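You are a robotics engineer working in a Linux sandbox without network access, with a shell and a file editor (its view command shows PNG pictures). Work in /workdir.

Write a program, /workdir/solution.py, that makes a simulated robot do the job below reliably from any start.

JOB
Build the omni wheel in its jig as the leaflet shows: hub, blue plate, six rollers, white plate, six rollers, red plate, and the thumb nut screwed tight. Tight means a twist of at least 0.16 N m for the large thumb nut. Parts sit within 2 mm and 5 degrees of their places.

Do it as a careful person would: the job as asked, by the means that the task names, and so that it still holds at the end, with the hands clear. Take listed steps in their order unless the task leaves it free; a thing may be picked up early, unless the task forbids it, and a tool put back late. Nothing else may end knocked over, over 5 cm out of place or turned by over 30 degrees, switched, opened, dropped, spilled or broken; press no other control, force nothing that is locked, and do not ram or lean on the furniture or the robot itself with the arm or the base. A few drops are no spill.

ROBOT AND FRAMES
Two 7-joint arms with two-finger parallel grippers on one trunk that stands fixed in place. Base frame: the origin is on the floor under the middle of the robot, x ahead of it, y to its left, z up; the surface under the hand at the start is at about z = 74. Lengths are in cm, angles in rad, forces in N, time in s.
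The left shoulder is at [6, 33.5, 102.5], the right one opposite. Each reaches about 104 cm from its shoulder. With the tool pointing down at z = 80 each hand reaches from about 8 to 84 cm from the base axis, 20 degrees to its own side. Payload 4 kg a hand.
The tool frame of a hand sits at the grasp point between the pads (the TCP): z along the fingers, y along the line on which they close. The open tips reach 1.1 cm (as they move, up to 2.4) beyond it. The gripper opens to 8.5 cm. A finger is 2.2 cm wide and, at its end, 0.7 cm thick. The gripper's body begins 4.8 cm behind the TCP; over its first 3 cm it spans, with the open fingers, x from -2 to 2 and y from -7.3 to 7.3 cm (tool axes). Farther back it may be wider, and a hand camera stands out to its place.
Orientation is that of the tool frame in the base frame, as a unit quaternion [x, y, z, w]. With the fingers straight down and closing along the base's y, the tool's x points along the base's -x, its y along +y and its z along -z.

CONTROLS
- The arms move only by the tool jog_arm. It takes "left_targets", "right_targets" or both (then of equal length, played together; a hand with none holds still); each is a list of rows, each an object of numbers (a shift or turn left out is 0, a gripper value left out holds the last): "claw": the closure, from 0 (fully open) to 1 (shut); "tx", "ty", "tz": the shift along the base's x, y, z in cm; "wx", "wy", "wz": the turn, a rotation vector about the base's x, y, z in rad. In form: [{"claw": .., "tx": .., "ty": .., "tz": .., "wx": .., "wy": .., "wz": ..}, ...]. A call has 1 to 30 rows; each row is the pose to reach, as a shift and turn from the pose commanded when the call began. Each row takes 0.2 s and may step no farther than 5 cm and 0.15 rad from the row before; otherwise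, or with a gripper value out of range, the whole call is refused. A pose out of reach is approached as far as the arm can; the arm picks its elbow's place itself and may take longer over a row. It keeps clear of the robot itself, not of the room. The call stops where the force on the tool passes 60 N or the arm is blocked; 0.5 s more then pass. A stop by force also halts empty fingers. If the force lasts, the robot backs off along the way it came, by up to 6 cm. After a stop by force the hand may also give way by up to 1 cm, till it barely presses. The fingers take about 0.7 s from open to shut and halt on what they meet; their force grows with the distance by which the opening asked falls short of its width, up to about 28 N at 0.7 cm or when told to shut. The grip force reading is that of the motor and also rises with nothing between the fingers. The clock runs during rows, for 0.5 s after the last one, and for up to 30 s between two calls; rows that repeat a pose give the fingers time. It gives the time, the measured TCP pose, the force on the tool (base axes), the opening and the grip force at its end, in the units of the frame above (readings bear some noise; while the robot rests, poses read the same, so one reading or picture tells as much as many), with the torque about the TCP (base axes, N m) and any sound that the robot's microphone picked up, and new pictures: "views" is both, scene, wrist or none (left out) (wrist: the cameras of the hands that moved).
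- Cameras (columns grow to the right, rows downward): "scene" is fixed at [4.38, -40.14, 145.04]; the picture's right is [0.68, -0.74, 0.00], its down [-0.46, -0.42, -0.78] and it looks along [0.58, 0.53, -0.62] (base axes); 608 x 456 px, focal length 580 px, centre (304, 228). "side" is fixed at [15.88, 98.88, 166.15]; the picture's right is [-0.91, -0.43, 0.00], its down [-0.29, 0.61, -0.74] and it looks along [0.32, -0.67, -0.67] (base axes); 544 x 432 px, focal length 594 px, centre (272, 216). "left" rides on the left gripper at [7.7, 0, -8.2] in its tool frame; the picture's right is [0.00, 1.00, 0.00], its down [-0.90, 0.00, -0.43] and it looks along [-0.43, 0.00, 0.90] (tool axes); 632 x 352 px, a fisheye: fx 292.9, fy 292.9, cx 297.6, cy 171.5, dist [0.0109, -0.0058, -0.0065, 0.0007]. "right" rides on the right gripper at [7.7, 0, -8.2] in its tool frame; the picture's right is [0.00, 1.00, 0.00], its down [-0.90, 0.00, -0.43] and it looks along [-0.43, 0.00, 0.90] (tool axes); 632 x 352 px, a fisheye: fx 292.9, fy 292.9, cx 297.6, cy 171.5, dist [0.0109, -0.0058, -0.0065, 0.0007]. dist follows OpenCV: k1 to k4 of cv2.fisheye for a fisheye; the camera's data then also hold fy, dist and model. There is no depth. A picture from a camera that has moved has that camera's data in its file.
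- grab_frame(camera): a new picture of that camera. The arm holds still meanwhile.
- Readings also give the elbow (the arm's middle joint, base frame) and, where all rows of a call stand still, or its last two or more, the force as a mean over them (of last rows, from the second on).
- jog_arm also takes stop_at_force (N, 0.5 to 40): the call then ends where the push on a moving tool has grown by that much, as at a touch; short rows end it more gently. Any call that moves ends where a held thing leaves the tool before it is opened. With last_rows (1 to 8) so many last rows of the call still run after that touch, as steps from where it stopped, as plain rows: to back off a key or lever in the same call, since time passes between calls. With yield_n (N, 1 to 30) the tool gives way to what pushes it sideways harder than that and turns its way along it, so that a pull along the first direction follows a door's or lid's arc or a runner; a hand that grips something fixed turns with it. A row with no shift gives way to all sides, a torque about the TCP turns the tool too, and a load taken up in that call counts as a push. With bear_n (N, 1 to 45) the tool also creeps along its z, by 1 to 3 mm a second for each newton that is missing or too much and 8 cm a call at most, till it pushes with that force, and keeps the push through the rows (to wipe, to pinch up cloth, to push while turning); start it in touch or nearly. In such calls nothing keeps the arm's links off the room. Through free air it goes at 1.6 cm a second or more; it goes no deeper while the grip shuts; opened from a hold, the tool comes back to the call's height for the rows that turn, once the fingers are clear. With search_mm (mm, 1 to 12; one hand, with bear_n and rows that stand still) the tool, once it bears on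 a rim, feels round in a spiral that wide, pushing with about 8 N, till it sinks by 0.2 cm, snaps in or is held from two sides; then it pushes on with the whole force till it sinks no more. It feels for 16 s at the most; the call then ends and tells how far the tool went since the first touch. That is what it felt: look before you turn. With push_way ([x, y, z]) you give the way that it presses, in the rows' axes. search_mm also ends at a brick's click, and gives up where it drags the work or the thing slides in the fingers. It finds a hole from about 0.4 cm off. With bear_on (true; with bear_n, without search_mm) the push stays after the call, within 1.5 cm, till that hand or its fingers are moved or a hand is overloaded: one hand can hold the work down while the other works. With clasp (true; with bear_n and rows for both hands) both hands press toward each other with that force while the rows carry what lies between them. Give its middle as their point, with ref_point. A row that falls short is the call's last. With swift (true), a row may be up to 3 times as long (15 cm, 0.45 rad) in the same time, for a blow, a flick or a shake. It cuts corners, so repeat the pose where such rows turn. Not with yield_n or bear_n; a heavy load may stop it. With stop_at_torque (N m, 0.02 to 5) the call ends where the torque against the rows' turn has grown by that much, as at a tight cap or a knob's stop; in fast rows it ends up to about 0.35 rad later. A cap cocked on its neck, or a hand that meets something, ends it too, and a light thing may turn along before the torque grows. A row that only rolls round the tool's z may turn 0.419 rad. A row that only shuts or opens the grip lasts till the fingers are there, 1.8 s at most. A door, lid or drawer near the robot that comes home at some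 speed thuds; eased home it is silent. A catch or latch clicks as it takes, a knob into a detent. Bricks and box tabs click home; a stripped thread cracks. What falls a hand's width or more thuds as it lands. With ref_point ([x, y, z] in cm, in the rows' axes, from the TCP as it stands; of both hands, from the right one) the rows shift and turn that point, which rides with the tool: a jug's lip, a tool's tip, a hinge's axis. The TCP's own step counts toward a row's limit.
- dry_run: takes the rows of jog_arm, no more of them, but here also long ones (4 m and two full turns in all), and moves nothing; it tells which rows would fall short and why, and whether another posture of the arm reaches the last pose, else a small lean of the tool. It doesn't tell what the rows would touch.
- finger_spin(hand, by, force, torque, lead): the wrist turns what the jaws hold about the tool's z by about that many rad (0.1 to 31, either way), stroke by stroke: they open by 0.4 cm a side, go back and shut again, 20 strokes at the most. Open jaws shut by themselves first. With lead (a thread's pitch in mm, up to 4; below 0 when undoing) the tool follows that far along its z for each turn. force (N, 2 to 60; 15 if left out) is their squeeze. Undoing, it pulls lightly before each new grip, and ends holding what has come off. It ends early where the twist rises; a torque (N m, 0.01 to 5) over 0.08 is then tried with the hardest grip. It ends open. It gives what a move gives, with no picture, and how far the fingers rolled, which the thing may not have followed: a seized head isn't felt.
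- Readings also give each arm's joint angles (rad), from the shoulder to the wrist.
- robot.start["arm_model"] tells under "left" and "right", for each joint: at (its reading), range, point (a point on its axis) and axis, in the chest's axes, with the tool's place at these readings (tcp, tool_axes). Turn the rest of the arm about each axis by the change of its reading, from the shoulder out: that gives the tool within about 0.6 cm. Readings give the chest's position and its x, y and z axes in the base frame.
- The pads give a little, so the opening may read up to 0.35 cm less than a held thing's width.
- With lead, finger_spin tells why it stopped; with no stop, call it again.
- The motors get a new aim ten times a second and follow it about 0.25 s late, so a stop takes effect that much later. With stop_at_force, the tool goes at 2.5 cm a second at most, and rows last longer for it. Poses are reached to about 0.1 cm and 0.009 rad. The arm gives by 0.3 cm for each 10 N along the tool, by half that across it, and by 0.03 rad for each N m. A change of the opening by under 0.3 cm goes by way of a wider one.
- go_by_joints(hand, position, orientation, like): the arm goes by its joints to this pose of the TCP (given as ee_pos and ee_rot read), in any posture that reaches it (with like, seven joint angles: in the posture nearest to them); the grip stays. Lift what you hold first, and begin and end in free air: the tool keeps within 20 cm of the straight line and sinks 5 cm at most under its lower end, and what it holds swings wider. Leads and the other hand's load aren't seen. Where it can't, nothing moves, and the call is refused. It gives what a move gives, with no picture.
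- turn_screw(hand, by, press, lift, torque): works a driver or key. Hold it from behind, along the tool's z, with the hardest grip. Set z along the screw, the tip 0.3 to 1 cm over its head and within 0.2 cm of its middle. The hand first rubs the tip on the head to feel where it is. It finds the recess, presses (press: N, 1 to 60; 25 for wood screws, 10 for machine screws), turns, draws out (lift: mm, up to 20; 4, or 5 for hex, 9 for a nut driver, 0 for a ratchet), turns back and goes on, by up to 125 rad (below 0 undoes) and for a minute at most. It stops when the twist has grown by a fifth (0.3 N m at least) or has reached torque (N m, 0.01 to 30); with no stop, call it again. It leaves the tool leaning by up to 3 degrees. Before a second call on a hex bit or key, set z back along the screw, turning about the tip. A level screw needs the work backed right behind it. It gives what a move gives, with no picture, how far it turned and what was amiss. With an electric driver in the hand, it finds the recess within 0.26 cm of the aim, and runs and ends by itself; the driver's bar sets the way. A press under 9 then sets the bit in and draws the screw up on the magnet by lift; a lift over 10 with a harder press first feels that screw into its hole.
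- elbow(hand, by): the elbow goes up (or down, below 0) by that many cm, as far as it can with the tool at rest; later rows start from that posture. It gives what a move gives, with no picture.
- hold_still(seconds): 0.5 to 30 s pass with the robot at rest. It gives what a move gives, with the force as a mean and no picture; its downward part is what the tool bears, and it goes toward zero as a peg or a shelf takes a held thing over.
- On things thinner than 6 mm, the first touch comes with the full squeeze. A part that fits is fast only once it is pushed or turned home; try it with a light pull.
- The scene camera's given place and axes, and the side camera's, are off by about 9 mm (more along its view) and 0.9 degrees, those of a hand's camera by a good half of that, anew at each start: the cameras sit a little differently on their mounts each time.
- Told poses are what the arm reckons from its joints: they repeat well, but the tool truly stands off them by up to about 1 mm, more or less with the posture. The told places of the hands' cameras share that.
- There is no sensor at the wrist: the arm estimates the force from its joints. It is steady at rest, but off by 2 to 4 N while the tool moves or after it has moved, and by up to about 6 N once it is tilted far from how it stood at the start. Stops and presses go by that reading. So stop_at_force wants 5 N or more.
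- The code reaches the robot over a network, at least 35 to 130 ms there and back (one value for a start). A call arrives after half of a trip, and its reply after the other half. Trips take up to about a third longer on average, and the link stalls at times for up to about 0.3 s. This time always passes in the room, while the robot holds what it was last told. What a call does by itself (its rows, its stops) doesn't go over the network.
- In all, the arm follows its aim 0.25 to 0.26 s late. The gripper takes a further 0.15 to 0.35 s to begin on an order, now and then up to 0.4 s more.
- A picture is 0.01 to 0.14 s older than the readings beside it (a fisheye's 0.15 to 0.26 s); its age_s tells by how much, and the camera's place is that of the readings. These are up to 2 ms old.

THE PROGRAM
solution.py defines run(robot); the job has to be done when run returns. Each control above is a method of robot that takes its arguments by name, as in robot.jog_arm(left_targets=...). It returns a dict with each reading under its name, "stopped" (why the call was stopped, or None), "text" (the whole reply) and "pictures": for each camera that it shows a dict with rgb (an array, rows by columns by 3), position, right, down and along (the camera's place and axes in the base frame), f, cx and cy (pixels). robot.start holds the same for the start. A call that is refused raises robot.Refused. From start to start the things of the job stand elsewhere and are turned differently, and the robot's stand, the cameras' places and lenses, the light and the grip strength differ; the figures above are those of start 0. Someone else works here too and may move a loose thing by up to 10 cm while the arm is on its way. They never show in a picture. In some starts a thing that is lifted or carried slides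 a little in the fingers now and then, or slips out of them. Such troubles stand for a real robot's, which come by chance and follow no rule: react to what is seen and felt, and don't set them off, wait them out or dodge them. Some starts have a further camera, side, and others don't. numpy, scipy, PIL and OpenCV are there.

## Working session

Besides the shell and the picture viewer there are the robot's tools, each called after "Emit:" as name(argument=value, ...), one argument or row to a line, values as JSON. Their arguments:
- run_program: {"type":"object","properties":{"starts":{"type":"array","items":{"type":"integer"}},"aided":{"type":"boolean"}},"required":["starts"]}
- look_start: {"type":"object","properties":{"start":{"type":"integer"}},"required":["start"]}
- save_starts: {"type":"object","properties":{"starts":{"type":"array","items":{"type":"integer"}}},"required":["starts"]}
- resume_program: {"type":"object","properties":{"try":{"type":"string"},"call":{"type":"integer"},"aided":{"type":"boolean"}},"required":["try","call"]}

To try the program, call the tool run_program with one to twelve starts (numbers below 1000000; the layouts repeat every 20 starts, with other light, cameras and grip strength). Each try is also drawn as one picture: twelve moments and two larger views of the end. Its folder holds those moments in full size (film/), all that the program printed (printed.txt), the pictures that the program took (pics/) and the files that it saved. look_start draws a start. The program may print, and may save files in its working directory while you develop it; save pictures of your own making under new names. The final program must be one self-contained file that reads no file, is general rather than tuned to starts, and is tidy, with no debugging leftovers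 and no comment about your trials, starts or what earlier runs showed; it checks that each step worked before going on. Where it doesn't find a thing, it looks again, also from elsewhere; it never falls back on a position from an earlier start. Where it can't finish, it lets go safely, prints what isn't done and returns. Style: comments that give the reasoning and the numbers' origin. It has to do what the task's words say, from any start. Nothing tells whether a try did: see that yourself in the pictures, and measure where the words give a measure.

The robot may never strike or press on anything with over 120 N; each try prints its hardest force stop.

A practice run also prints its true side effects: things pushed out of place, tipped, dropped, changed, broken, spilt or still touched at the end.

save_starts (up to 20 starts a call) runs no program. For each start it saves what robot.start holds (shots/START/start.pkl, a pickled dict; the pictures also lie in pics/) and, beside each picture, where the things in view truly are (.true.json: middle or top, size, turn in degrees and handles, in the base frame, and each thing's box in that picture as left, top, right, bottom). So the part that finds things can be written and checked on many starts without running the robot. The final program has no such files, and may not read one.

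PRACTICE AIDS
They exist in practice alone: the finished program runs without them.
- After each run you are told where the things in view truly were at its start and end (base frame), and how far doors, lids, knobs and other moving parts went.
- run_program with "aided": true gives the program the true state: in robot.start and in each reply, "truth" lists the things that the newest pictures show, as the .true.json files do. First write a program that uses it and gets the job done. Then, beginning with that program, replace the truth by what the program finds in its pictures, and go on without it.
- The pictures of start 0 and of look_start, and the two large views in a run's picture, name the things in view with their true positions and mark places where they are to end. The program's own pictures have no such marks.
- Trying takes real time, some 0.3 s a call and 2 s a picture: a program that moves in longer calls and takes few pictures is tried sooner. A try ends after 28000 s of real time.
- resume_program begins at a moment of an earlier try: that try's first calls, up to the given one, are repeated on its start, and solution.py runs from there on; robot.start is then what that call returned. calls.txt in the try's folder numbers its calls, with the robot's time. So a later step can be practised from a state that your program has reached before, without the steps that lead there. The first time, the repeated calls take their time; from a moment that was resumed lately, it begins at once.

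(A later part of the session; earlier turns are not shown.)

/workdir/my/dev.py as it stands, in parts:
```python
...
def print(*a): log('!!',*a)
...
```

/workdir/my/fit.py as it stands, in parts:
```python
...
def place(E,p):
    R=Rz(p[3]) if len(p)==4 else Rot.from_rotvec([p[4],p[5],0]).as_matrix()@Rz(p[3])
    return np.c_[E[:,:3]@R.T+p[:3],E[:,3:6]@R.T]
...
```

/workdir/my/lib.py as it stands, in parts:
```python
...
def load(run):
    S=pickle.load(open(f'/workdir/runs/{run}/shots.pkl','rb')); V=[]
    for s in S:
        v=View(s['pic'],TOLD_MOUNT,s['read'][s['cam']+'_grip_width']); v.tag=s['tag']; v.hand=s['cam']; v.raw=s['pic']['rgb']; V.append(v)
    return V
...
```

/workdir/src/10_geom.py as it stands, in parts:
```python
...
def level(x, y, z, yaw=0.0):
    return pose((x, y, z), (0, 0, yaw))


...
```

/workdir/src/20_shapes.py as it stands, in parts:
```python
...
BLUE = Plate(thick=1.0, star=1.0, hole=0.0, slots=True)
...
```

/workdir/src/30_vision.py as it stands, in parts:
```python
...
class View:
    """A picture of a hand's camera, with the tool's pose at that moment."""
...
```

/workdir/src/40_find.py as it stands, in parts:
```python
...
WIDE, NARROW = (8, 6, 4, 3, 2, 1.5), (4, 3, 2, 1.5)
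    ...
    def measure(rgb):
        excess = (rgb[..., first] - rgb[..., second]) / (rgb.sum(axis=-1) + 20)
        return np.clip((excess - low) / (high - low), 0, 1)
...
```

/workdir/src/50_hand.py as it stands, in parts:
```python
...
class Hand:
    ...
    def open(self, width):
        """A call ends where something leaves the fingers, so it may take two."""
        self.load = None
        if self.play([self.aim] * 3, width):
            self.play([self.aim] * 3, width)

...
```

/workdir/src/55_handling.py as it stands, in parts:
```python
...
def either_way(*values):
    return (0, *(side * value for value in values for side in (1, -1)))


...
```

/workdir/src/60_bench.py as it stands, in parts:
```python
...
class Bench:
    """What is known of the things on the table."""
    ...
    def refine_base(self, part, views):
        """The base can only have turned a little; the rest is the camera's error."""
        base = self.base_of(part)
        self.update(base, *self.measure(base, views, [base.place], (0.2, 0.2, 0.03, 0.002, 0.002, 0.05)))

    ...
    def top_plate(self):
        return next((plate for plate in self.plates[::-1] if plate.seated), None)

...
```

Emit:
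run_program(
  starts=[2,11,12,30,43,44,46,53,54,56],
  aided=true,
)

```text
start 2: the program ran to its end; ended at 771 s after 378 calls; force stops 0; side effects: none; picture: runs/011_start2/film.png
truly, at the start (base frame, cm): hex hub middle [51.7, 11.2, 77.2], turned 146.0 degrees; lower plate middle [62.8, 17.7, 76.5], turned -90.0 degrees; roller middle [60.3, -29.0, 76.2], turned 145.0 degrees; roller middle [56.6, -26.4, 76.2], turned 145.0 degrees; roller middle [52.8, -23.7, 76.2], turned 145.0 degrees; roller middle [49.1, -21.1, 76.2], turned 145.0 degrees; roller middle [63.8, -24.2, 76.2], turned 145.0 degrees; roller middle [60.1, -21.5, 76.2], turned 145.0 degrees; middle plate middle [62.8, 31.3, 77.2], turned -90.0 degrees; roller middle [56.3, -18.8, 76.2], turned 145.0 degrees; roller middle [52.6, -16.2, 76.2], turned 145.0 degrees; roller middle [67.3, -19.3, 76.2], turned 145.0 degrees; roller middle [63.5, -16.6, 76.2], turned 145.0 degrees; roller middle [59.8, -13.9, 76.2], turned 145.0 degrees; roller middle [56.0, -11.3, 76.2], turned 145.0 degrees; upper plate middle [75.8, 17.7, 76.4], turned -90.0 degrees
truly, at the end (base frame, cm): hex hub middle [64.5, 0.0, 77.7], turned 151.0 degrees; lower plate middle [64.5, 0.0, 76.3], turned -89.0 degrees; roller middle [69.0, -2.5, 76.5], turned -29.0 degrees; roller middle [60.1, 2.6, 76.5], turned 151.0 degrees; roller middle [60.1, -2.6, 76.5], turned -149.0 degrees; roller middle [64.6, -5.1, 76.5], turned -89.0 degrees; roller middle [64.5, 5.2, 76.5], turned 91.0 degrees; roller middle [69.0, 2.7, 76.5], turned -149.0 degrees; middle plate middle [64.5, 0.0, 78.0], turned -89.0 degrees; roller middle [59.4, 0.0, 78.9], turned -180.0 degrees; roller middle [67.2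, -4.4, 78.9], turned -59.0 degrees; roller middle [61.9, 4.5, 78.9], turned 121.0 degrees; roller middle [62.0, -4.4, 78.9], turned -120.0 degrees; roller middle [69.7, 0.1, 78.9], turned -179.0 degrees; roller middle [67.1, 4.6, 78.9], turned -119.0 degrees; upper plate middle [64.5, 0.0, 79.6], turned -90.0 degrees

start 11: the program ran to its end; ended at 848 s after 392 calls; force stops 0; side effects: none; picture: runs/011_start11/film.png
truly, at the start (base frame, cm): hex hub middle [75.8, -3.4, 77.2], turned 90.0 degrees; lower plate middle [54.2, 17.6, 76.5], turned -105.0 degrees; roller middle [66.4, -35.8, 76.2], turned 166.0 degrees; roller middle [61.9, -34.7, 76.2], turned 166.0 degrees; roller middle [57.4, -33.6, 76.2], turned 166.0 degrees; roller middle [53.0, -32.4, 76.2], turned 166.0 degrees; roller middle [67.8, -29.9, 76.2], turned 166.0 degrees; roller middle [63.4, -28.8, 76.2], turned 166.0 degrees; middle plate middle [57.6, 30.7, 77.2], turned -105.0 degrees; roller middle [58.9, -27.7, 76.2], turned 166.0 degrees; roller middle [54.4, -26.6, 76.2], turned 166.0 degrees; roller middle [69.3, -24.1, 76.2], turned 166.0 degrees; roller middle [64.8, -23.0, 76.2], turned 166.0 degrees; roller middle [60.3, -21.9, 76.2], turned 166.0 degrees; roller middle [55.9, -20.8, 76.2], turned 166.0 degrees; upper plate middle [66.8, 14.3, 76.4], turned -105.0 degrees
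truly, at the end (base frame, cm): hex hub middle [64.5, -5.0, 77.7], turned 90.0 degrees; lower plate middle [64.5, -5.0, 76.3], turned -90.0 degrees; roller middle [69.0, -2.4, 76.5], turned -150.0 degrees; roller middle [60.1, -7.5, 76.5], turned -150.0 degrees; roller middle [68.9, -7.6, 76.5], turned 150.0 degrees; roller middle [60.0, -2.4, 76.5], turned -30.0 degrees; roller middle [64.5, 0.2, 76.5], turned -90.0 degrees; roller middle [64.5, -10.1, 76.5], turned -90.0 degrees; middle plate middle [64.5, -5.0, 78.0], turned -90.0 degrees; roller middle [69.7, -5.0, 78.9], turned -180.0 degrees; roller middle [59.4, -4.9, 78.9], turned 180.0 degrees; roller middle [67.1, -0.5, 78.9], turned -120.0 degrees; roller middle [62.0, -9.4, 78.9], turned -121.0 degrees; roller middle [67.1, -9.5, 78.9], turned 120.0 degrees; roller middle [62.0, -0.5, 78.9], turned 120.0 degrees; upper plate middle [64.5, -5.0, 79.6], turned -90.0 degrees

start 12: the program ran to its end; ended at 754 s after 368 calls; force stops 0; side effects: none; picture: runs/011_start12/film.png
truly, at the start (base frame, cm): hex hub middle [74.0, -8.5, 77.2], turned -89.0 degrees; lower plate middle [52.0, 16.7, 76.5], turned -100.0 degrees; roller middle [69.3, -37.2, 76.2], turned 157.0 degrees; roller middle [65.0, -35.4, 76.2], turned 157.0 degrees; roller middle [60.8, -33.6, 76.2], turned 157.0 degrees; roller middle [56.6, -31.7, 76.2], turned 157.0 degrees; roller middle [71.6, -31.6, 76.2], turned 157.0 degrees; roller middle [67.4, -29.8, 76.2], turned 157.0 degrees; middle plate middle [54.4, 30.1, 77.2], turned -100.0 degrees; roller middle [63.2, -28.0, 76.2], turned 157.0 degrees; roller middle [58.9, -26.2, 76.2], turned 157.0 degrees; roller middle [74.0, -26.1, 76.2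], turned 157.0 degrees; roller middle [69.7, -24.3, 76.2], turned 157.0 degrees; roller middle [65.5, -22.5, 76.2], turned 157.0 degrees; roller middle [61.3, -20.7, 76.2], turned 157.0 degrees; upper plate middle [64.8, 14.5, 76.4], turned -100.0 degrees
truly, at the end (base frame, cm): hex hub middle [59.5, -5.0, 77.7], turned -90.0 degrees; lower plate middle [59.5, -5.0, 76.3], turned -90.0 degrees; roller middle [64.0, -2.5, 76.5], turned -150.0 degrees; roller middle [55.0, -7.6, 76.5], turned 30.0 degrees; roller middle [64.0, -7.6, 76.5], turned 150.0 degrees; roller middle [55.1, -2.5, 76.5], turned 150.0 degrees; roller middle [59.5, 0.1, 76.5], turned -90.0 degrees; roller middle [59.4, -10.2, 76.5], turned 90.0 degrees; middle plate middle [59.5, -5.0, 78.0], turned -90.0 degrees; roller middle [64.7, -5.0, 78.9], turned 180.0 degrees; roller middle [54.4, -5.0, 78.9], turned 180.0 degrees; roller middle [62.1, -9.5, 78.9], turned 119.0 degrees; roller middle [62.1, -0.6, 78.9], turned -120.0 degrees; roller middle [57.0, -0.6, 78.9], turned 120.0 degrees; roller middle [56.9, -9.5, 78.9], turned -120.0 degrees; upper plate middle [59.5, -5.0, 79.6], turned -90.0 degrees

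start 30: the program ran to its end; ended at 769 s after 367 calls; force stops 0; side effects: none; picture: runs/011_start30/film.png
truly, at the start (base frame, cm): hex hub middle [53.2, 4.3, 75.9], turned 15.0 degrees; lower plate middle [48.3, 12.0, 76.5], turned -58.0 degrees; roller middle [62.6, -31.3, 76.2], turned -165.0 degrees; roller middle [58.2, -32.5, 76.2], turned -165.0 degrees; roller middle [53.7, -33.7, 76.2], turned -165.0 degrees; roller middle [49.3, -35.0, 76.2], turned -165.0 degrees; roller middle [61.0, -25.5, 76.2], turned -165.0 degrees; roller middle [56.6, -26.7, 76.2], turned -165.0 degrees; middle plate middle [42.8, 24.3, 77.2], turned -66.0 degrees; roller middle [52.2, -28.0, 76.2], turned -165.0 degrees; roller middle [47.7, -29.2, 76.2], turned -165.0 degrees; roller middle [59.4, -19.7, 76.2], turned -165.0 degrees; roller middle [55.0, -20.9, 76.2], turned -165.0 degrees; roller middle [50.6, -22.2, 76.2], turned -165.0 degrees; roller middle [46.1, -23.4, 76.2], turned -165.0 degrees; upper plate middle [60.2, 17.3, 76.4], turned -66.0 degrees
truly, at the end (base frame, cm): hex hub middle [54.5, -5.0, 77.7], turned 30.0 degrees; lower plate middle [54.5, -5.0, 76.3], turned -90.0 degrees; roller middle [59.0, -2.4, 76.5], turned -149.0 degrees; roller middle [50.1, -7.5, 76.5], turned -150.0 degrees; roller middle [54.5, 0.1, 76.5], turned -90.0 degrees; roller middle [54.5, -10.1, 76.5], turned 90.0 degrees; roller middle [59.0, -7.6, 76.5], turned 151.0 degrees; roller middle [50.1, -2.4, 76.5], turned -30.0 degrees; middle plate middle [54.5, -5.0, 78.0], turned -90.0 degrees; roller middle [57.1, -0.5, 78.9], turned 60.0 degrees; roller middle [52.0, -9.4, 78.9], turned 60.0 degrees; roller middle [59.6, -5.0,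 78.9], turned 0.0 degrees; roller middle [49.4, -5.0, 78.9], turned 0.0 degrees; roller middle [57.1, -9.5, 78.9], turned 120.0 degrees; roller middle [52.0, -0.5, 78.9], turned -60.0 degrees; upper plate middle [54.5, -5.0, 79.6], turned -30.0 degrees

start 43: the program ran to its end; ended at 784 s after 369 calls; force stops 0; side effects: none; picture: runs/011_start43/film.png
truly, at the start (base frame, cm): hex hub middle [45.5, -2.2, 77.2], turned -88.0 degrees; lower plate middle [54.5, 8.4, 76.5], turned -90.0 degrees; roller middle [55.5, -35.8, 76.2], turned -156.0 degrees; roller middle [51.3, -37.7, 76.2], turned -156.0 degrees; roller middle [47.1, -39.6, 76.2], turned -156.0 degrees; roller middle [42.8, -41.4, 76.2], turned -156.0 degrees; roller middle [53.0, -30.4, 76.2], turned -156.0 degrees; roller middle [48.8, -32.2, 76.2], turned -156.0 degrees; middle plate middle [54.5, 22.0, 77.2], turned -90.0 degrees; roller middle [44.6, -34.1, 76.2], turned -156.0 degrees; roller middle [40.4, -35.9, 76.2], turned -156.0 degrees; roller middle [50.6, -24.9, 76.2], turned -156.0 degrees; roller middle [46.4, -26.7, 76.2], turned -156.0 degrees; roller middle [42.2, -28.6, 76.2], turned -156.0 degrees; roller middle [38.0, -30.4, 76.2], turned -156.0 degrees; upper plate middle [67.5, 8.3, 76.4], turned -90.0 degrees
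truly, at the end (base frame, cm): hex hub middle [54.5, -10.0, 77.7], turned -89.0 degrees; lower plate middle [54.5, -10.0, 76.3], turned -90.0 degrees; roller middle [50.1, -12.6, 76.5], turned -150.0 degrees; roller middle [59.0, -7.4, 76.5], turned 30.0 degrees; roller middle [54.5, -4.8, 76.5], turned -91.0 degrees; roller middle [54.6, -15.1, 76.5], turned -89.0 degrees; roller middle [59.0, -12.5, 76.5], turned 150.0 degrees; roller middle [50.1, -7.5, 76.5], turned 150.0 degrees; middle plate middle [54.5, -10.0, 78.0], turned -90.0 degrees; roller middle [57.1, -5.5, 78.9], turned -120.0 degrees; roller middle [52.0, -14.5, 78.9], turned 60.0 degrees; roller middle [59.7, -10.0, 78.9], turned -180.0 degrees; roller middle [49.4, -10.0, 78.9], turned -180.0 degrees; roller middle [57.2, -14.5, 78.9], turned 120.0 degrees; roller middle [52.0, -5.5, 78.9], turned -59.0 degrees; upper plate middle [54.5, -10.0, 79.6], turned -90.0 degrees

start 44: the program ran to its end; ended at 982 s after 584 calls; force stops 0; side effects: none; picture: runs/011_start44/film.png
truly, at the start (base frame, cm): hex hub middle [32.3, 16.4, 77.2], turned 34.0 degrees; lower plate middle [52.8, 17.7, 76.5], turned -90.0 degrees; roller middle [63.9, -26.3, 76.2], turned -171.0 degrees; roller middle [59.4, -27.1, 76.2], turned -171.0 degrees; roller middle [54.9, -27.8, 76.2], turned -171.0 degrees; roller middle [50.3, -28.6, 76.2], turned -171.0 degrees; roller middle [63.0, -20.4, 76.2], turned -171.0 degrees; roller middle [58.4, -21.2, 76.2], turned -171.0 degrees; middle plate middle [52.8, 31.3, 77.2], turned -90.0 degrees; roller middle [53.9, -21.9, 76.2], turned -171.0 degrees; roller middle [49.4, -22.6, 76.2], turned -171.0 degrees; roller middle [62.0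, -14.5, 76.2], turned -171.0 degrees; roller middle [57.5, -15.2, 76.2], turned -171.0 degrees; roller middle [52.9, -16.0, 76.2], turned -171.0 degrees; roller middle [48.4, -16.7, 76.2], turned -171.0 degrees; upper plate middle [65.8, 17.7, 76.4], turned -90.0 degrees
truly, at the end (base frame, cm): hex hub middle [54.5, 0.0, 77.7], turned 32.0 degrees; lower plate middle [54.5, 0.0, 76.3], turned -90.0 degrees; roller middle [59.0, 2.7, 76.5], turned -150.0 degrees; roller middle [50.1, -2.5, 76.5], turned -150.0 degrees; roller middle [54.5, 5.1, 76.5], turned -90.0 degrees; roller middle [54.6, -5.1, 76.5], turned -90.0 degrees; roller middle [50.1, 2.6, 76.5], turned 149.0 degrees; roller middle [59.0, -2.5, 76.5], turned 150.0 degrees; middle plate middle [54.5, 0.0, 78.0], turned -30.0 degrees; roller middle [57.1, 4.5, 78.9], turned -119.0 degrees; roller middle [51.9, -4.5, 78.9], turned -120.0 degrees; roller middle [59.6, 0.1, 78.9], turned 0.0 degrees; roller middle [49.4, 0.0, 78.9], turned -180.0 degrees; roller middle [57.1, -4.4, 78.9], turned 120.0 degrees; roller middle [51.9, 4.5, 78.9], turned -59.0 degrees; upper plate middle [54.5, 0.0, 79.6], turned -90.0 degrees

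start 46: the program ran to its end; ended at 836 s after 369 calls; force stops 0; side effects: ctl leaflet was pushed out of place; picture: runs/011_start46/film.png
truly, at the start (base frame, cm): hex hub middle [69.0, 4.4, 77.2], turned 100.0 degrees; lower plate middle [59.0, 18.1, 76.5], turned -91.0 degrees; roller middle [57.9, -28.5, 76.2], turned 179.0 degrees; roller middle [53.3, -28.3, 76.2], turned 179.0 degrees; roller middle [48.7, -28.2, 76.2], turned 179.0 degrees; roller middle [44.1, -28.1, 76.2], turned 179.0 degrees; roller middle [58.0, -22.5, 76.2], turned 179.0 degrees; roller middle [53.4, -22.3, 76.2], turned 179.0 degrees; middle plate middle [59.3, 31.7, 77.2], turned -91.0 degrees; roller middle [48.8, -22.2, 76.2], turned 179.0 degrees; roller middle [44.2, -22.1, 76.2], turned 179.0 degrees; roller middle [58.2, -16.5, 76.2], turned 179.0 degrees; roller middle [53.6, -16.3, 76.2], turned 179.0 degrees; roller middle [49.0, -16.2, 76.2], turned 179.0 degrees; roller middle [44.4, -16.1, 76.2], turned 179.0 degrees; upper plate middle [72.0, 17.8, 76.4], turned -91.0 degrees
truly, at the end (base frame, cm): hex hub middle [59.5, 0.0, 77.7], turned 88.0 degrees; lower plate middle [59.5, 0.0, 76.3], turned -92.0 degrees; roller middle [55.0, -2.4, 76.5], turned -153.0 degrees; roller middle [64.0, 2.4, 76.5], turned -152.0 degrees; roller middle [63.8, -2.7, 76.5], turned -32.0 degrees; roller middle [55.1, 2.7, 76.5], turned 148.0 degrees; roller middle [59.6, 5.1, 76.5], turned -92.0 degrees; roller middle [59.4, -5.2, 76.5], turned 88.0 degrees; middle plate middle [59.5, 0.0, 78.0], turned -92.0 degrees; roller middle [57.0, 4.6, 78.9], turned -62.0 degrees; roller middle [64.6, -0.2, 78.9], turned 178.0 degrees; roller middle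 [54.4, 0.2, 78.9], turned 178.0 degrees; roller middle [62.2, 4.4, 78.9], turned -122.0 degrees; roller middle [56.8, -4.4, 78.9], turned -122.0 degrees; roller middle [61.9, -4.6, 78.9], turned 118.0 degrees; upper plate middle [59.5, 0.0, 79.6], turned -91.0 degrees

start 53: the program ran to its end; ended at 946 s after 458 calls; force stops 0; side effects: none; picture: runs/011_start53/film.png
truly, at the start (base frame, cm): hex hub middle [59.8, 5.9, 77.6], turned -173.0 degrees; lower plate middle [57.2, 21.9, 76.5], turned -88.0 degrees; roller middle [63.7, -28.2, 76.2], turned 160.0 degrees; roller middle [59.4, -26.6, 76.2], turned 160.0 degrees; roller middle [55.1, -25.0, 76.2], turned 160.0 degrees; roller middle [50.8, -23.4, 76.2], turned 160.0 degrees; roller middle [65.8, -22.5, 76.2], turned 160.0 degrees; roller middle [61.5, -20.9, 76.2], turned 160.0 degrees; middle plate middle [56.8, 35.5, 77.2], turned -88.0 degrees; roller middle [57.2, -19.3, 76.2], turned 160.0 degrees; roller middle [52.8, -17.8, 76.2], turned 160.0 degrees; roller middle [67.9, -16.9, 76.2], turned 160.0 degrees; roller middle [63.5, -15.3, 76.2], turned 160.0 degrees; roller middle [59.2, -13.7, 76.2], turned 160.0 degrees; roller middle [54.9, -12.1, 76.2], turned 160.0 degrees; upper plate middle [70.2, 22.3, 76.4], turned -88.0 degrees
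truly, at the end (base frame, cm): hex hub middle [59.5, 0.0, 77.7], turned -150.0 degrees; lower plate middle [59.5, 0.0, 76.3], turned -90.0 degrees; roller middle [55.0, -2.5, 76.5], turned -150.0 degrees; roller middle [64.0, 2.5, 76.5], turned -151.0 degrees; roller middle [63.9, -2.6, 76.5], turned 150.0 degrees; roller middle [55.1, 2.6, 76.5], turned 150.0 degrees; roller middle [59.5, 5.1, 76.5], turned -90.0 degrees; roller middle [59.5, -5.2, 76.5], turned 90.0 degrees; middle plate middle [59.5, 0.0, 78.0], turned -90.0 degrees; roller middle [64.6, 0.0, 78.9], turned 180.0 degrees; roller middle [54.3, 0.0, 78.9], turned 180.0 degrees; roller middle [62.1, 4.4, 78.9], turned -120.0 degrees; roller middle [56.9, -4.5, 78.9], turned -121.0 degrees; roller middle [57.0, 4.4, 78.9], turned -60.0 degrees; roller middle [62.0, -4.5, 78.9], turned 120.0 degrees; upper plate middle [59.5, 0.0, 79.6], turned -90.0 degrees

start 54: the program ran to its end; ended at 1027 s after 595 calls; force stops 0; side effects: none; picture: runs/011_start54/film.png
truly, at the start (base frame, cm): hex hub middle [72.0, 1.0, 77.2], turned 28.0 degrees; lower plate middle [55.1, 19.1, 76.5], turned -87.0 degrees; roller middle [57.3, -28.1, 76.2], turned 169.0 degrees; roller middle [52.7, -27.2, 76.2], turned 169.0 degrees; roller middle [48.2, -26.4, 76.2], turned 169.0 degrees; roller middle [43.7, -25.6, 76.2], turned 169.0 degrees; roller middle [58.4, -22.2, 76.2], turned 169.0 degrees; roller middle [53.8, -21.3, 76.2], turned 169.0 degrees; middle plate middle [54.4, 32.7, 77.2], turned -87.0 degrees; roller middle [49.3, -20.5, 76.2], turned 169.0 degrees; roller middle [44.8, -19.7, 76.2], turned 169.0 degrees; roller middle [59.5, -16.3, 76.2], turned 169.0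 degrees; roller middle [54.9, -15.4, 76.2], turned 169.0 degrees; roller middle [50.4, -14.6, 76.2], turned 169.0 degrees; roller middle [45.9, -13.8, 76.2], turned 169.0 degrees; upper plate middle [68.1, 19.8, 76.4], turned -87.0 degrees
truly, at the end (base frame, cm): hex hub middle [59.5, 0.0, 77.7], turned 31.0 degrees; lower plate middle [59.5, 0.0, 76.3], turned -90.0 degrees; roller middle [55.0, -2.5, 76.5], turned -151.0 degrees; roller middle [64.0, 2.6, 76.5], turned -150.0 degrees; roller middle [64.0, -2.5, 76.5], turned -30.0 degrees; roller middle [55.0, 2.7, 76.5], turned 150.0 degrees; roller middle [59.5, 5.2, 76.5], turned 90.0 degrees; roller middle [59.5, -5.1, 76.5], turned 90.0 degrees; middle plate middle [59.5, 0.0, 78.0], turned -90.0 degrees; roller middle [64.6, 0.0, 78.9], turned 180.0 degrees; roller middle [54.4, 0.1, 78.9], turned 180.0 degrees; roller middle [62.1, 4.5, 78.9], turned 60.0 degrees; roller middle [56.9, -4.4, 78.9], turned -120.0 degrees; roller middle [62.1, -4.4, 78.9], turned 120.0 degrees; roller middle [56.9, 4.5, 78.9], turned 120.0 degrees; upper plate middle [59.5, 0.0, 79.6], turned -90.0 degrees

start 56: the program ran to its end; ended at 761 s after 380 calls; force stops 0; side effects: none; picture: runs/011_start56/film.png
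truly, at the start (base frame, cm): hex hub middle [49.4, 4.6, 77.2], turned -81.0 degrees; lower plate middle [58.1, 24.7, 76.5], turned -93.0 degrees; roller middle [59.1, -22.6, 76.2], turned 170.0 degrees; roller middle [54.6, -21.8, 76.2], turned 170.0 degrees; roller middle [50.1, -20.9, 76.2], turned 170.0 degrees; roller middle [45.6, -20.1, 76.2], turned 170.0 degrees; roller middle [60.2, -16.7, 76.2], turned 170.0 degrees; roller middle [55.7, -15.9, 76.2], turned 170.0 degrees; middle plate middle [58.8, 38.3, 77.2], turned -93.0 degrees; roller middle [51.2, -15.0, 76.2], turned 170.0 degrees; roller middle [46.7, -14.2, 76.2], turned 170.0 degrees; roller middle [61.3, -10.8, 76.2], turned 170.0 degrees; roller middle [56.8, -10.0, 76.2], turned 170.0 degrees; roller middle [52.3, -9.1, 76.2], turned 170.0 degrees; roller middle [47.8, -8.3, 76.2], turned 170.0 degrees; upper plate middle [71.0, 24.0, 76.4], turned -93.0 degrees
truly, at the end (base frame, cm): hex hub middle [59.5, 5.0, 77.7], turned -90.0 degrees; lower plate middle [59.5, 5.0, 76.3], turned -90.0 degrees; roller middle [55.1, 2.4, 76.5], turned -150.0 degrees; roller middle [64.0, 7.6, 76.5], turned -150.0 degrees; roller middle [64.0, 2.5, 76.5], turned -30.0 degrees; roller middle [55.1, 7.6, 76.5], turned 150.0 degrees; roller middle [59.5, 10.1, 76.5], turned 90.0 degrees; roller middle [59.5, -0.1, 76.5], turned -90.0 degrees; middle plate middle [59.5, 5.0, 78.0], turned -90.0 degrees; roller middle [64.6, 5.0, 78.9], turned 180.0 degrees; roller middle [54.4, 5.0, 78.9], turned 180.0 degrees; roller middle [62.1, 9.5, 78.9], turned 60.0 degrees; roller middle [62.0, 0.6, 78.9], turned 120.0 degrees; roller middle [57.0, 9.5, 78.9], turned -61.0 degrees; roller middle [57.0, 0.6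, 78.9], turned -120.0 degrees; upper plate middle [59.5, 5.0, 79.6], turned -90.0 degrees
```

```bash
cd /workdir/my; python st.py 011; sed -n '2,3p;10,22p' ../runs/011_start46/log.txt | cut -c1-140
```

```text
2: 29>hub:the left too | 145ins-rol | 152ins-rol | 160ins-rol | 164ins-rol | 168ins-rol | 172ins-rol | 189ins-rol | OK
11: 17spot:thu-0.49 | 76>blu:the left too | 191>whi:stopped in r | 191!white plate: it slipped out of the fingers | 197spot:whi+0.99 | 201ref:whi0.13 | 201!white plate: it is not where it was | 207spot:whi+0.99 | OK
12: 301!red plate: the grip missed | 323>red:the left too | OK
30: 272ins-rol | 282ins-rol | 286ins-rol | OK
43: 28>hub:the left too | 247ins-rol | 251ins-rol | 259ins-rol | 268ins-rol | 277ins-rol | 291ins-rol | OK
44: 30>hub:the right to | 46>blu:stopped in r | 85ins-rol | 91ins-rol | 104ins-rol | 164ins-rol | 172ins-rol | 179ins-rol | 187ins-rol | 201ins-rol | 212ins-rol | 231ins-rol | 238ins-rol | 249ins-rol | 259ins-rol | 265ins-rol | 269ins-rol | 301ins-rol | 308ins-rol | 352ins-rol | 362ins-rol | 370ins-rol | 378ins-rol | 383ins-rol | 394ins-rol | 568>str:stopped in r | 574>str:stopped in r | OK
46: 31>hub:the left too | 279ref:thu0.30 | 279!thumb nut: it is not where it was | 286spot:thu+0.77 | 290ref:thu0.40 | 290!thumb nut: it is not where it was | 296spot:thu+0.72 | 300ref:thu0.43 | 300!thumb nut: it is not where it was | 306spot:thu+0.71 | 312ref:thu0.39 | 312!thumb nut: it is not where it was | 318spot:thu+0.75 | 328ref:thu0.29 | 328!thumb nut: it is not where it was | 334spot:thu+0.81 | 338ref:thu0.34 | 338!thumb nut: it is not where it was | 344spot:thu+0.68 | 348ref:thu0.27 | 348!thumb nut: it is not where it was | 354spot:thu+0.69 | 361!thumb nut: the grip missed | 369!Not done: thumb nut, tightening, straightening
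53: 33>hub:the left too | 48>blu:stopped in r | 50>blu:stopped in r | 188held:whi0.45 | 190held:whi0.44 | 200>whi:the left too | 202>whi:the left too | 204>whi:the left too | 210ref:rol0.50 | 210!roller 7: it is not where it was | 225spot:rol+0.86 | 247!roller 7: it does not show in its seat | 253spot:rol+0.84 | 270ins-rol | 278ins-rol | 291ins-rol | 448>str:stopped in r | 454>str:stopped in r | OK
54: 25held:hub0.53 | 93ins-rol | 104ins-rol | 112ins-rol | 122ins-rol | 126ins-rol | 132ins-rol | 166ins-rol | 172ins-rol | 177ins-rol | 190ins-rol | 200ins-rol | 210ins-rol | 319ins-rol | 324ins-rol | 333ins-rol | 342ins-rol | 350ins-rol | 356ins-rol | 393ins-rol | 413ins-rol | 417ins-rol | 427ins-rol | 441ins-rol | 447ins-rol | 454ins-rol | 509ins-rol | OK
56: 75ins-rol | OK
base blu 0.33/0.43/0.85; base hub 0.89/0.95/1.00; base red 0.22/0.25/0.33; base rol 0.87/0.97/1.00; base thu 0.88/0.93/0.95; base whi 0.19/0.23/0.40; check blu 0.94/0.96/0.97; check hub 0.68/0.78/0.85; check red 0.87/0.93/0.94; check rol 0.61/0.85/0.95; check thu 0.68/0.84/0.95; check tig 0.72/0.84/0.93; check whi 0.94/0.98/1.00; held blu 0.92/0.95/0.97; held hub 0.53/0.62/0.71; held red 0.90/0.95/0.97; held rol 0.71/0.86/1.00; held thu 0.62/0.77/0.83; held whi 0.44/0.94/0.98; ins blu 0.00/0.65/1.40; ins hub -1.00/1.05/2.50; ins red 0.10/0.60/1.50; ins rol 5.50/9.60/12.50; ins thu -1.80/-1.50/-1.10; ins whi 0.10/0.70/7.00; refine blu 0.97/0.99/0.99; refine hub 0.69/0.79/0.82; refine red 0.97/0.98/0.99; refine rol 0.50/0.78/1.00; refine thu 0.27/0.85/0.99; refine whi 0.13/0.99/1.00
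[17] spot jig True 0.92 (59.51,-0.07,74.37) y89.8 t0.1 
[17] spot rack True 0.88 (51.13,-22.32,76.09) y88.6 t0.1 
[17] survey [np.float64(0.94), np.float64(0.96)]
[17] == ['hub'] 30s
[21] refine hub 0.76 (68.97,4.30,74.07) y99.4 t0.1 err(-0,-1,1) tt0
[21] grip left lean0 roll0.6 hold(-0.00,-0.00,4.97)
[23] width 1.87
[23] == ['hub'] 56s
[25] held 0.67 (0.0,0.3,-0.3) (-1.0,-0.1,-0.0) err(-0,-1,1) tt1 base 0.99
[29] settle (-0.4,-0.4,-0.6)a(0.0,0.0,0.0) (-0.5,-0.4,-0.6)a(0.2,0.2,0.4) (0.4,-0.0,0.3)a(0.5,0.5,0.8) (0.3,-0.0,0.2)a(0.2,0.5,0.6)
[31]    > jog_arm the left tool went since the first touch: [-0.01, -0.04, -0.69] stopped in row 3 (left hand): it sank and bears again, or 
[32] insert True (-0.3,0.2,1.0) lean1
[35] check hub True 0.85 (0.2,-0.5,0.8)mm(0.2,0.2,0.0) err(1,-1,0) tt0 twist0.0
[35] == ['blue plate'] 73s
[39] refine blue plate 0.98 (59.12,18.03,77.03) y28.4 t0.2 err(1,-1,0) tt0
```

View /workdir/runs/011_start46/film.png

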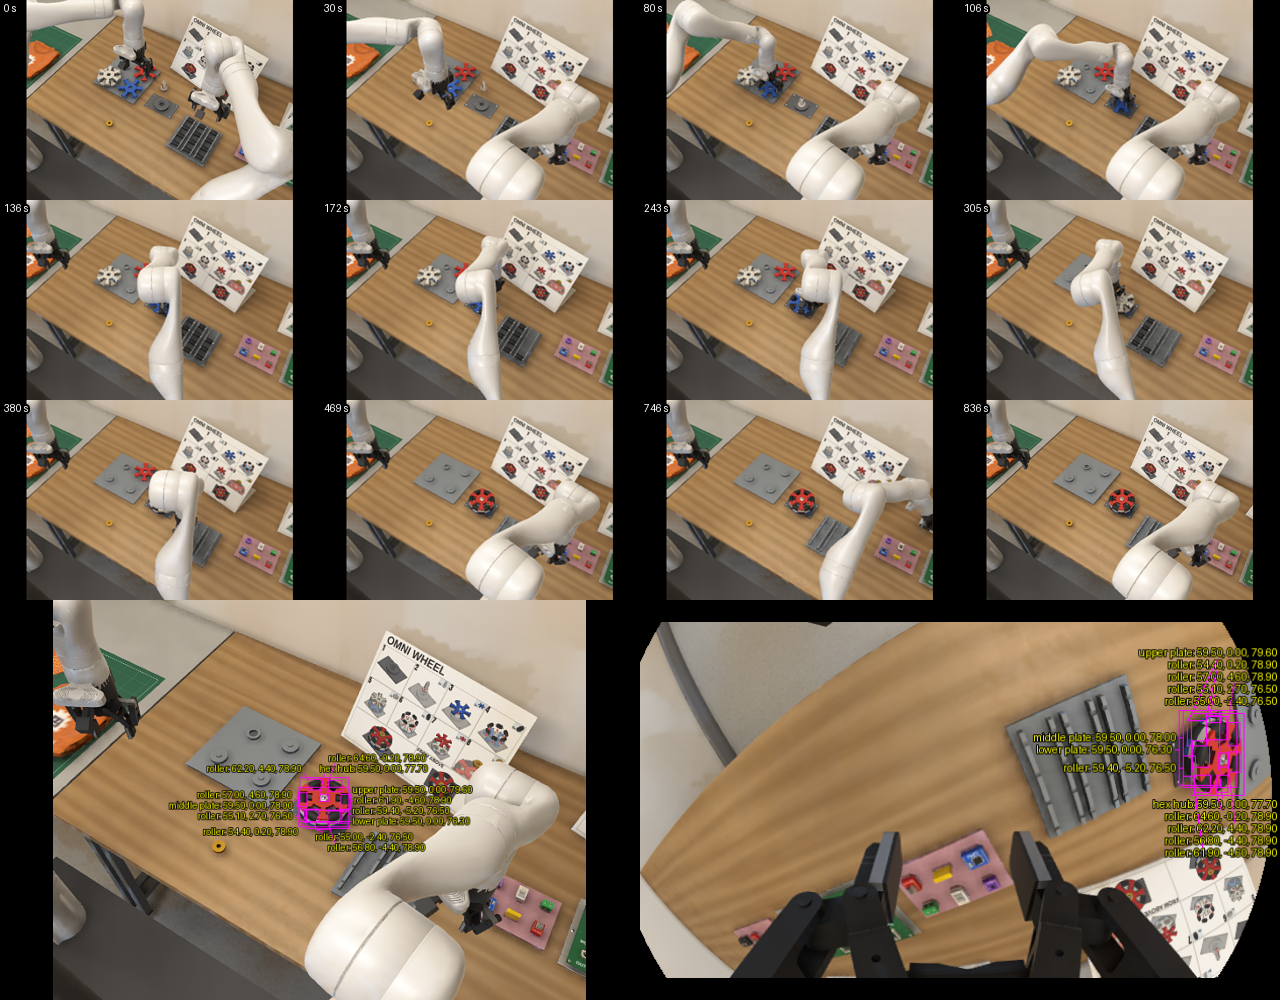

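```bash
cd /workdir/my; sed -n '1p;4,9p' ../runs/011_start46/log.txt | cut -c1-140; grep -E "thumb" ../runs/011_start46/log.txt | grep -E "refine|spot" | cut -c1-100| head -8; for s in 44 54; do echo $s; sed -n '/== ..roller 1/,$p' ../runs/011_start$s/log.txt | grep -vE "==|grip|width" | sed -E 's/settle .* (\([^ ]*\))a[^ ]*$/settle \1/' | cut -c1-110 | head -42; done
```

```text
[17] spot leaflet True 0.97 (78.69,-11.86,74.46) y-12.2 t0.3 
[17] spot blue plate True 0.86 (59.03,18.02,77.06) y28.5 t0.2 err(0,-1,1) tt0
[17] spot white plate True 0.96 (59.39,31.65,78.44) y58.5 t0.1 err(1,-0,0) tt0
[17] spot red plate True 0.79 (72.06,17.68,76.90) y-1.5 t0.2 err(1,-1,1) tt0
[17] spot tray True 0.93 (65.38,24.67,74.96) y88.5 t0.1 
[17] spot thumb nut True 0.51 (63.32,-54.98,75.44) y60.4 t46.4 
[17] spot hub True 0.74 (69.02,4.29,73.92) y39.2 t0.5 err(-0,-1,-1) tt0
[17] spot thumb nut True 0.51 (63.32,-54.98,75.44) y60.4 t46.4 
[279] refine thumb nut 0.30 (63.49,-55.24,75.40) y59.6 t49.3 
[286] spot_fallen thumb nut True 0.77 (66.10,-66.46,75.62) y-164.2 t120.4 
[290] refine thumb nut 0.40 (66.24,-65.71,75.85) y-160.0 t138.9 
[296] spot_fallen thumb nut True 0.72 (77.38,-73.35,75.57) y111.9 t120.4 
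[300] refine thumb nut 0.43 (77.13,-73.29,76.36) y118.1 t135.1 
[306] spot_fallen thumb nut True 0.71 (77.21,-73.19,75.89) y80.7 t120.6 
[312] refine thumb nut 0.39 (77.43,-73.66,75.88) y87.5 t136.0 
44
[58] refine roller 1 0.85 (63.95,-26.28,76.25) y99.9 t0.0 err(0,0,0) tt90
[62] held 0.86 (0.8,-0.2,-1.9) (-0.0,-0.3,0.0) err(-1,1,2) tt90 base 0.99
[71] settle (-0.4,0.1,-0.6)
[72] insert True (0.6,0.5,10.0) lean0
[75] check roller 1 True 0.93 (-0.3,0.1,0.3)mm(-0.0,-0.4,0.2) err(-1,1,1) tt90 twist-0.1
[77] refine roller 2 0.82 (59.41,-27.02,76.25) y99.9 t0.0 err(0,1,0) tt90
[81] held 0.92 (0.3,-0.1,-1.6) (-0.0,-0.5,0.3) err(-0,2,2) tt90 base 0.99
[84] settle (-0.1,0.1,0.8)
[85] insert False (0.1,0.3,10.2) lean0
[87] held 0.86 (-0.0,-0.0,0.0) (0.0,-0.2,0.1) err(-0,1,2) tt90 base 0.98
[90] settle (0.2,-0.1,0.1)
[91] insert False (0.0,-0.2,10.2) lean1
[93] held 0.89 (0.0,0.0,0.0) (0.0,-0.1,0.0) err(-0,1,2) tt90 base 0.97
[103] settle (0.1,-0.4,0.5)
[104] insert False (0.2,-0.5,10.6) lean1
[106] held 0.89 (-0.1,0.0,0.1) (0.0,-0.1,0.0) err(0,1,2) tt91 base 0.97
[117] settle (-0.0,0.6,-0.4)
[118] insert True (-0.2,0.5,9.4) lean1
[121] check roller 2 True 0.85 (-0.0,0.3,0.3)mm(-0.0,-0.3,0.7) err(-1,1,1) tt90 twist-0.3
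[123] refine roller 3 0.89 (54.88,-27.75,76.25) y100.1 t0.0 err(-0,0,0) tt90
[128] held 0.76 (0.6,-0.0,-1.9) (-0.0,-0.1,0.3) err(-1,1,2) tt90 base 0.98
[137] settle (-0.4,0.3,0.0)
[138] insert True (0.2,0.4,9.9) lean0
[141] check roller 3 True 0.88 (0.3,-0.2,0.6)mm(0.0,-0.4,-0.1) err(-1,0,1) tt90 twist-0.3
[143] refine roller 4 0.90 (50.31,-28.49,76.25) y100.2 t0.0 err(0,1,0) tt90
[147] held 0.89 (-0.0,-0.1,-1.6) (-0.0,-0.4,0.5) err(-1,1,1) tt90 base 0.96
[150] settle (0.0,0.1,0.3)
[151] insert True (0.0,-0.1,9.3) lean0
[154] check roller 4 True 0.90 (0.2,0.4,0.4)mm(0.0,-0.4,0.7) err(-1,1,1) tt90 twist-0.3
[156] refine roller 5 0.88 (62.97,-20.39,76.25) y100.2 t0.0 err(-0,0,0) tt90
[160] held 0.81 (0.8,-0.1,-1.7) (0.0,-0.1,0.3) err(-0,2,2) tt90 base 0.97
[163] settle (0.0,-0.2,-0.4)
[164] insert False (0.6,0.4,10.4) lean0
[166] held 0.83 (0.3,-0.1,-0.5) (-0.0,0.2,0.5) err(0,2,2) tt90 base 0.94
[171] settle (-0.3,-0.2,-0.2)
[172] insert False (-0.0,0.0,11.0) lean0
[174] held 0.89 (0.0,-0.0,-0.0) (0.0,0.0,0.1) err(-0,2,3) tt90 base 0.96
[178] settle (0.2,-0.2,0.1)
[179] insert False (0.3,-0.5,10.4) lean0
[181] held 0.81 (-0.0,-0.0,0.0) (0.0,-0.0,0.0) err(-0,2,2) tt90 base 0.96
[186] settle (-0.1,-0.1,-0.3)
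[187] insert False (-0.3,-0.0,11.5) lean0
54
[70] refine roller 1 0.88 (57.13,-28.19,76.25) y78.6 t0.0 err(-2,-1,0) tt90
[74] held 0.97 (0.7,0.0,-2.3) (0.0,-0.5,-0.3) err(-1,0,2) tt90 base 0.98
[80] settle (-0.1,-0.3,-0.1)
[81] insert True (0.2,-0.1,9.6) lean0
[84] check roller 1 True 0.76 (0.3,0.3,0.2)mm(0.0,-0.2,0.4) err(-0,-0,1) tt90 twist-0.0
[86] refine roller 2 0.88 (52.61,-27.34,76.25) y79.1 t0.0 err(-1,-0,0) tt90
[91] held 0.86 (-2.1,0.0,-2.6) (0.0,-0.5,-0.1) err(-0,-0,1) tt90 base 0.98
[92] settle (-0.1,0.2,0.0)a(0.0,0.0,0.0)
[93] insert False (-0.0,0.3,11.1) lean0
[95] held 0.86 (0.1,-0.1,-0.0) (0.0,-0.3,-0.1) err(-0,-1,1) tt90 base 0.99
[103] settle (-0.1,-0.4,-0.6)
[104] insert False (0.0,-0.4,10.6) lean1
[106] held 0.81 (0.1,-0.0,-0.1) (0.0,-0.1,-0.1) err(-1,0,2) tt91 base 0.98
[111] settle (0.0,-0.3,0.2)
[112] insert False (-0.6,0.0,11.3) lean1
[114] held 0.81 (-0.4,0.0,0.5) (-0.0,-0.6,-0.0) err(0,-0,1) tt91 base 1.00
[121] settle (-0.4,-0.1,0.1)
[122] insert False (0.2,0.4,10.0) lean1
[124] held 0.89 (0.1,0.0,-0.1) (-0.0,-0.2,0.0) err(0,-0,2) tt91 base 0.97
[125] settle (0.0,-0.0,-0.3)a(0.0,0.0,0.0)
[126] insert False (0.0,0.1,10.6) lean2
[128] held 0.86 (-0.0,-0.0,0.0) (-0.0,-0.2,-0.0) err(0,-0,1) tt91 base 0.97
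[131] settle (0.3,-0.0,0.2)
[132] insert False (-0.0,0.4,10.3) lean2
[135]    > jog_arm stopped in row 10 (right hand): FORCE
[137] aside (35.32,0.13,80.79) y-60.4 t1.8
[141] refine roller 2 0.97 (35.39,0.05,75.15) y-60.2 t2.3 err(-0,-0,0) tt93
[145] held 0.89 (-1.0,-0.0,0.3) (-0.0,0.4,-0.2) err(-0,-1,1) tt94 base 0.98
[151] settle (-0.0,-0.4,-0.3)
[152] insert True (0.7,0.2,8.5) lean0
[155] check roller 2 True 0.93 (0.0,-0.3,0.3)mm(-0.0,-0.4,-0.5) err(-0,-0,1) tt90 twist1.5
[157] refine roller 3 0.82 (48.13,-26.50,76.25) y80.9 t0.0 err(-1,-1,1) tt90
[161] held 0.89 (1.1,-0.0,-2.0) (-0.0,-0.3,0.5) err(-0,-0,1) tt90 base 0.95
[165] settle (0.2,0.1,-0.6)
[166] insert False (0.5,0.3,10.0) lean0
[168] held 0.91 (0.1,0.0,-0.2) (-0.0,0.1,0.2) err(-0,0,2) tt90 base 0.95
[171] settle (-0.2,-0.2,0.4)
[172] insert False (0.1,-0.4,10.5) lean0
[174] held 0.91 (0.0,0.0,-0.0) (-0.0,0.1,0.1) err(1,0,2) tt90 base 0.97
[176] settle (-0.2,-0.1,0.3)
[177] insert False (-0.1,0.1,10.2) lean0
[179] held 0.94 (0.1,0.0,-0.1) (-0.0,0.1,0.0) err(-0,-0,2) tt90 base 0.94
```

```bash
cd /workdir/my; cat > r1.py <<'EOF'
from lib import *
import os,sys
def held(runs,kind='roller'):
    for d in runs:
        run=os.path.basename(d); S=pickle.load(open(d+'/shots.pkl','rb')); M={s['cam']:s['mount'] for s in S}; prev=None
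        for s in S:
            if s['load'] and s['load'].startswith(kind) and s['load']!=prev and s['truth']:
                v=View(s['pic'],M[s['cam']],s['width']); v.raw=s['pic']['rgb']; b=Bench()
                for t,q in zip(b.things,s['things']): _,t.place,t.lost,t.racked,t.seated=q
                yield run,s,v,b,[t for t in b.things if t.name==s['load']][0]
            prev=s['load']
def relerr(s,v,b,T):
    pl=b.top_plate(); q=min((q for q in s['truth'] if q['name']=='roller'),key=lambda q:norm(T[:3,3]-q['centre']))
    p=[q for q in s['truth'] if q['name']==('lower plate' if pl.shape is BLUE else 'middle plate')][0]
    e=(T[:3,3]-q['centre'])-(pl.place[:3,3]-(0,0,pl.shape.thick/2)-p['centre']); return 10*v.tool[:3,:3].T@e
if __name__=='__main__':
    A={}
    for run,s,v,b,part in held(sorted(glob.glob('../runs/011_start*'))):
        b.refine_base(part,[v]); G=[v.tool@level(x,0,0)@s['hold'] for x in either_way(.25)]; r=[]
        for sz in (.2,.01):
            T,sh=b.measure(part,[v],G,(0.2,0.03,sz,0.001,0.02,0.01),[NARROW]); d=10*(inv(v.tool)@T-s['hold'])[:3,3]; e=relerr(s,v,b,T); r+=[d[0],d[2],e[0],e[2]]
        A.setdefault(run[9:]+s['cam'][0],[]).append(r)
    print('free: dx dz ex ez | fixed: dx dz ex ez')
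    for k,r in A.items(): print(k,len(r),np.median(r,0).round(1),np.std(r,0).round(1))
EOF
python r1.py
```

```text
free: dx dz ex ez | fixed: dx dz ex ez
11r 12 [ 0.5 -0.8  0.  -0.2  0.1 -0.  -0.6  0.8] [0.7 0.4 0.4 0.3 0.6 0.  0.5 0.4]
12r 12 [ 1.  -1.3  0.1 -0.8  0.2 -0.  -0.6  0.5] [0.3 0.2 0.3 0.4 0.2 0.  0.3 0.3]
2r 11 [-0.3 -0.5  0.1  0.1 -0.7 -0.  -0.2  0.5] [0.3 0.2 0.5 0.3 0.3 0.  0.6 0.3]
2l 2 [-0.1 -0.2  0.3  0.2 -0.2 -0.   0.1  0.4] [0.2 0.1 0.1 0.4 0.2 0.  0.1 0.5]
30r 12 [-0.5 -0.4 -0.4 -0.2 -0.7 -0.  -0.7  0.1] [0.3 0.2 0.4 0.5 0.2 0.  0.3 0.4]
43r 13 [ 0.7 -1.4  0.3 -0.7 -0.2 -0.  -0.7  0.8] [0.2 0.3 0.2 0.3 0.2 0.  0.2 0.5]
44r 15 [ 0.4 -1.7  0.  -0.5 -0.7 -0.  -1.   1.2] [0.3 0.4 0.5 0.7 0.2 0.  0.5 0.8]
46r 12 [-0.1 -0.8 -0.3 -0.1 -0.6 -0.  -0.7  0.7] [0.3 0.2 0.5 0.5 0.3 0.  0.4 0.5]
53r 13 [-0.4 -0.1 -0.4  0.4 -0.3 -0.  -0.4  0.4] [0.7 0.9 0.5 0.7 0.8 0.  0.4 0.3]
54r 16 [ 0.7 -1.6 -0.1 -0.6 -0.4 -0.  -1.1  0.9] [0.9 1.2 0.5 0.4 1.  0.  0.7 1. ]
56r 12 [ 0.7 -1.5  0.1 -0.8 -0.4 -0.  -1.   0.6] [0.2 0.1 0.4 0.3 0.2 0.  0.5 0.3]
```

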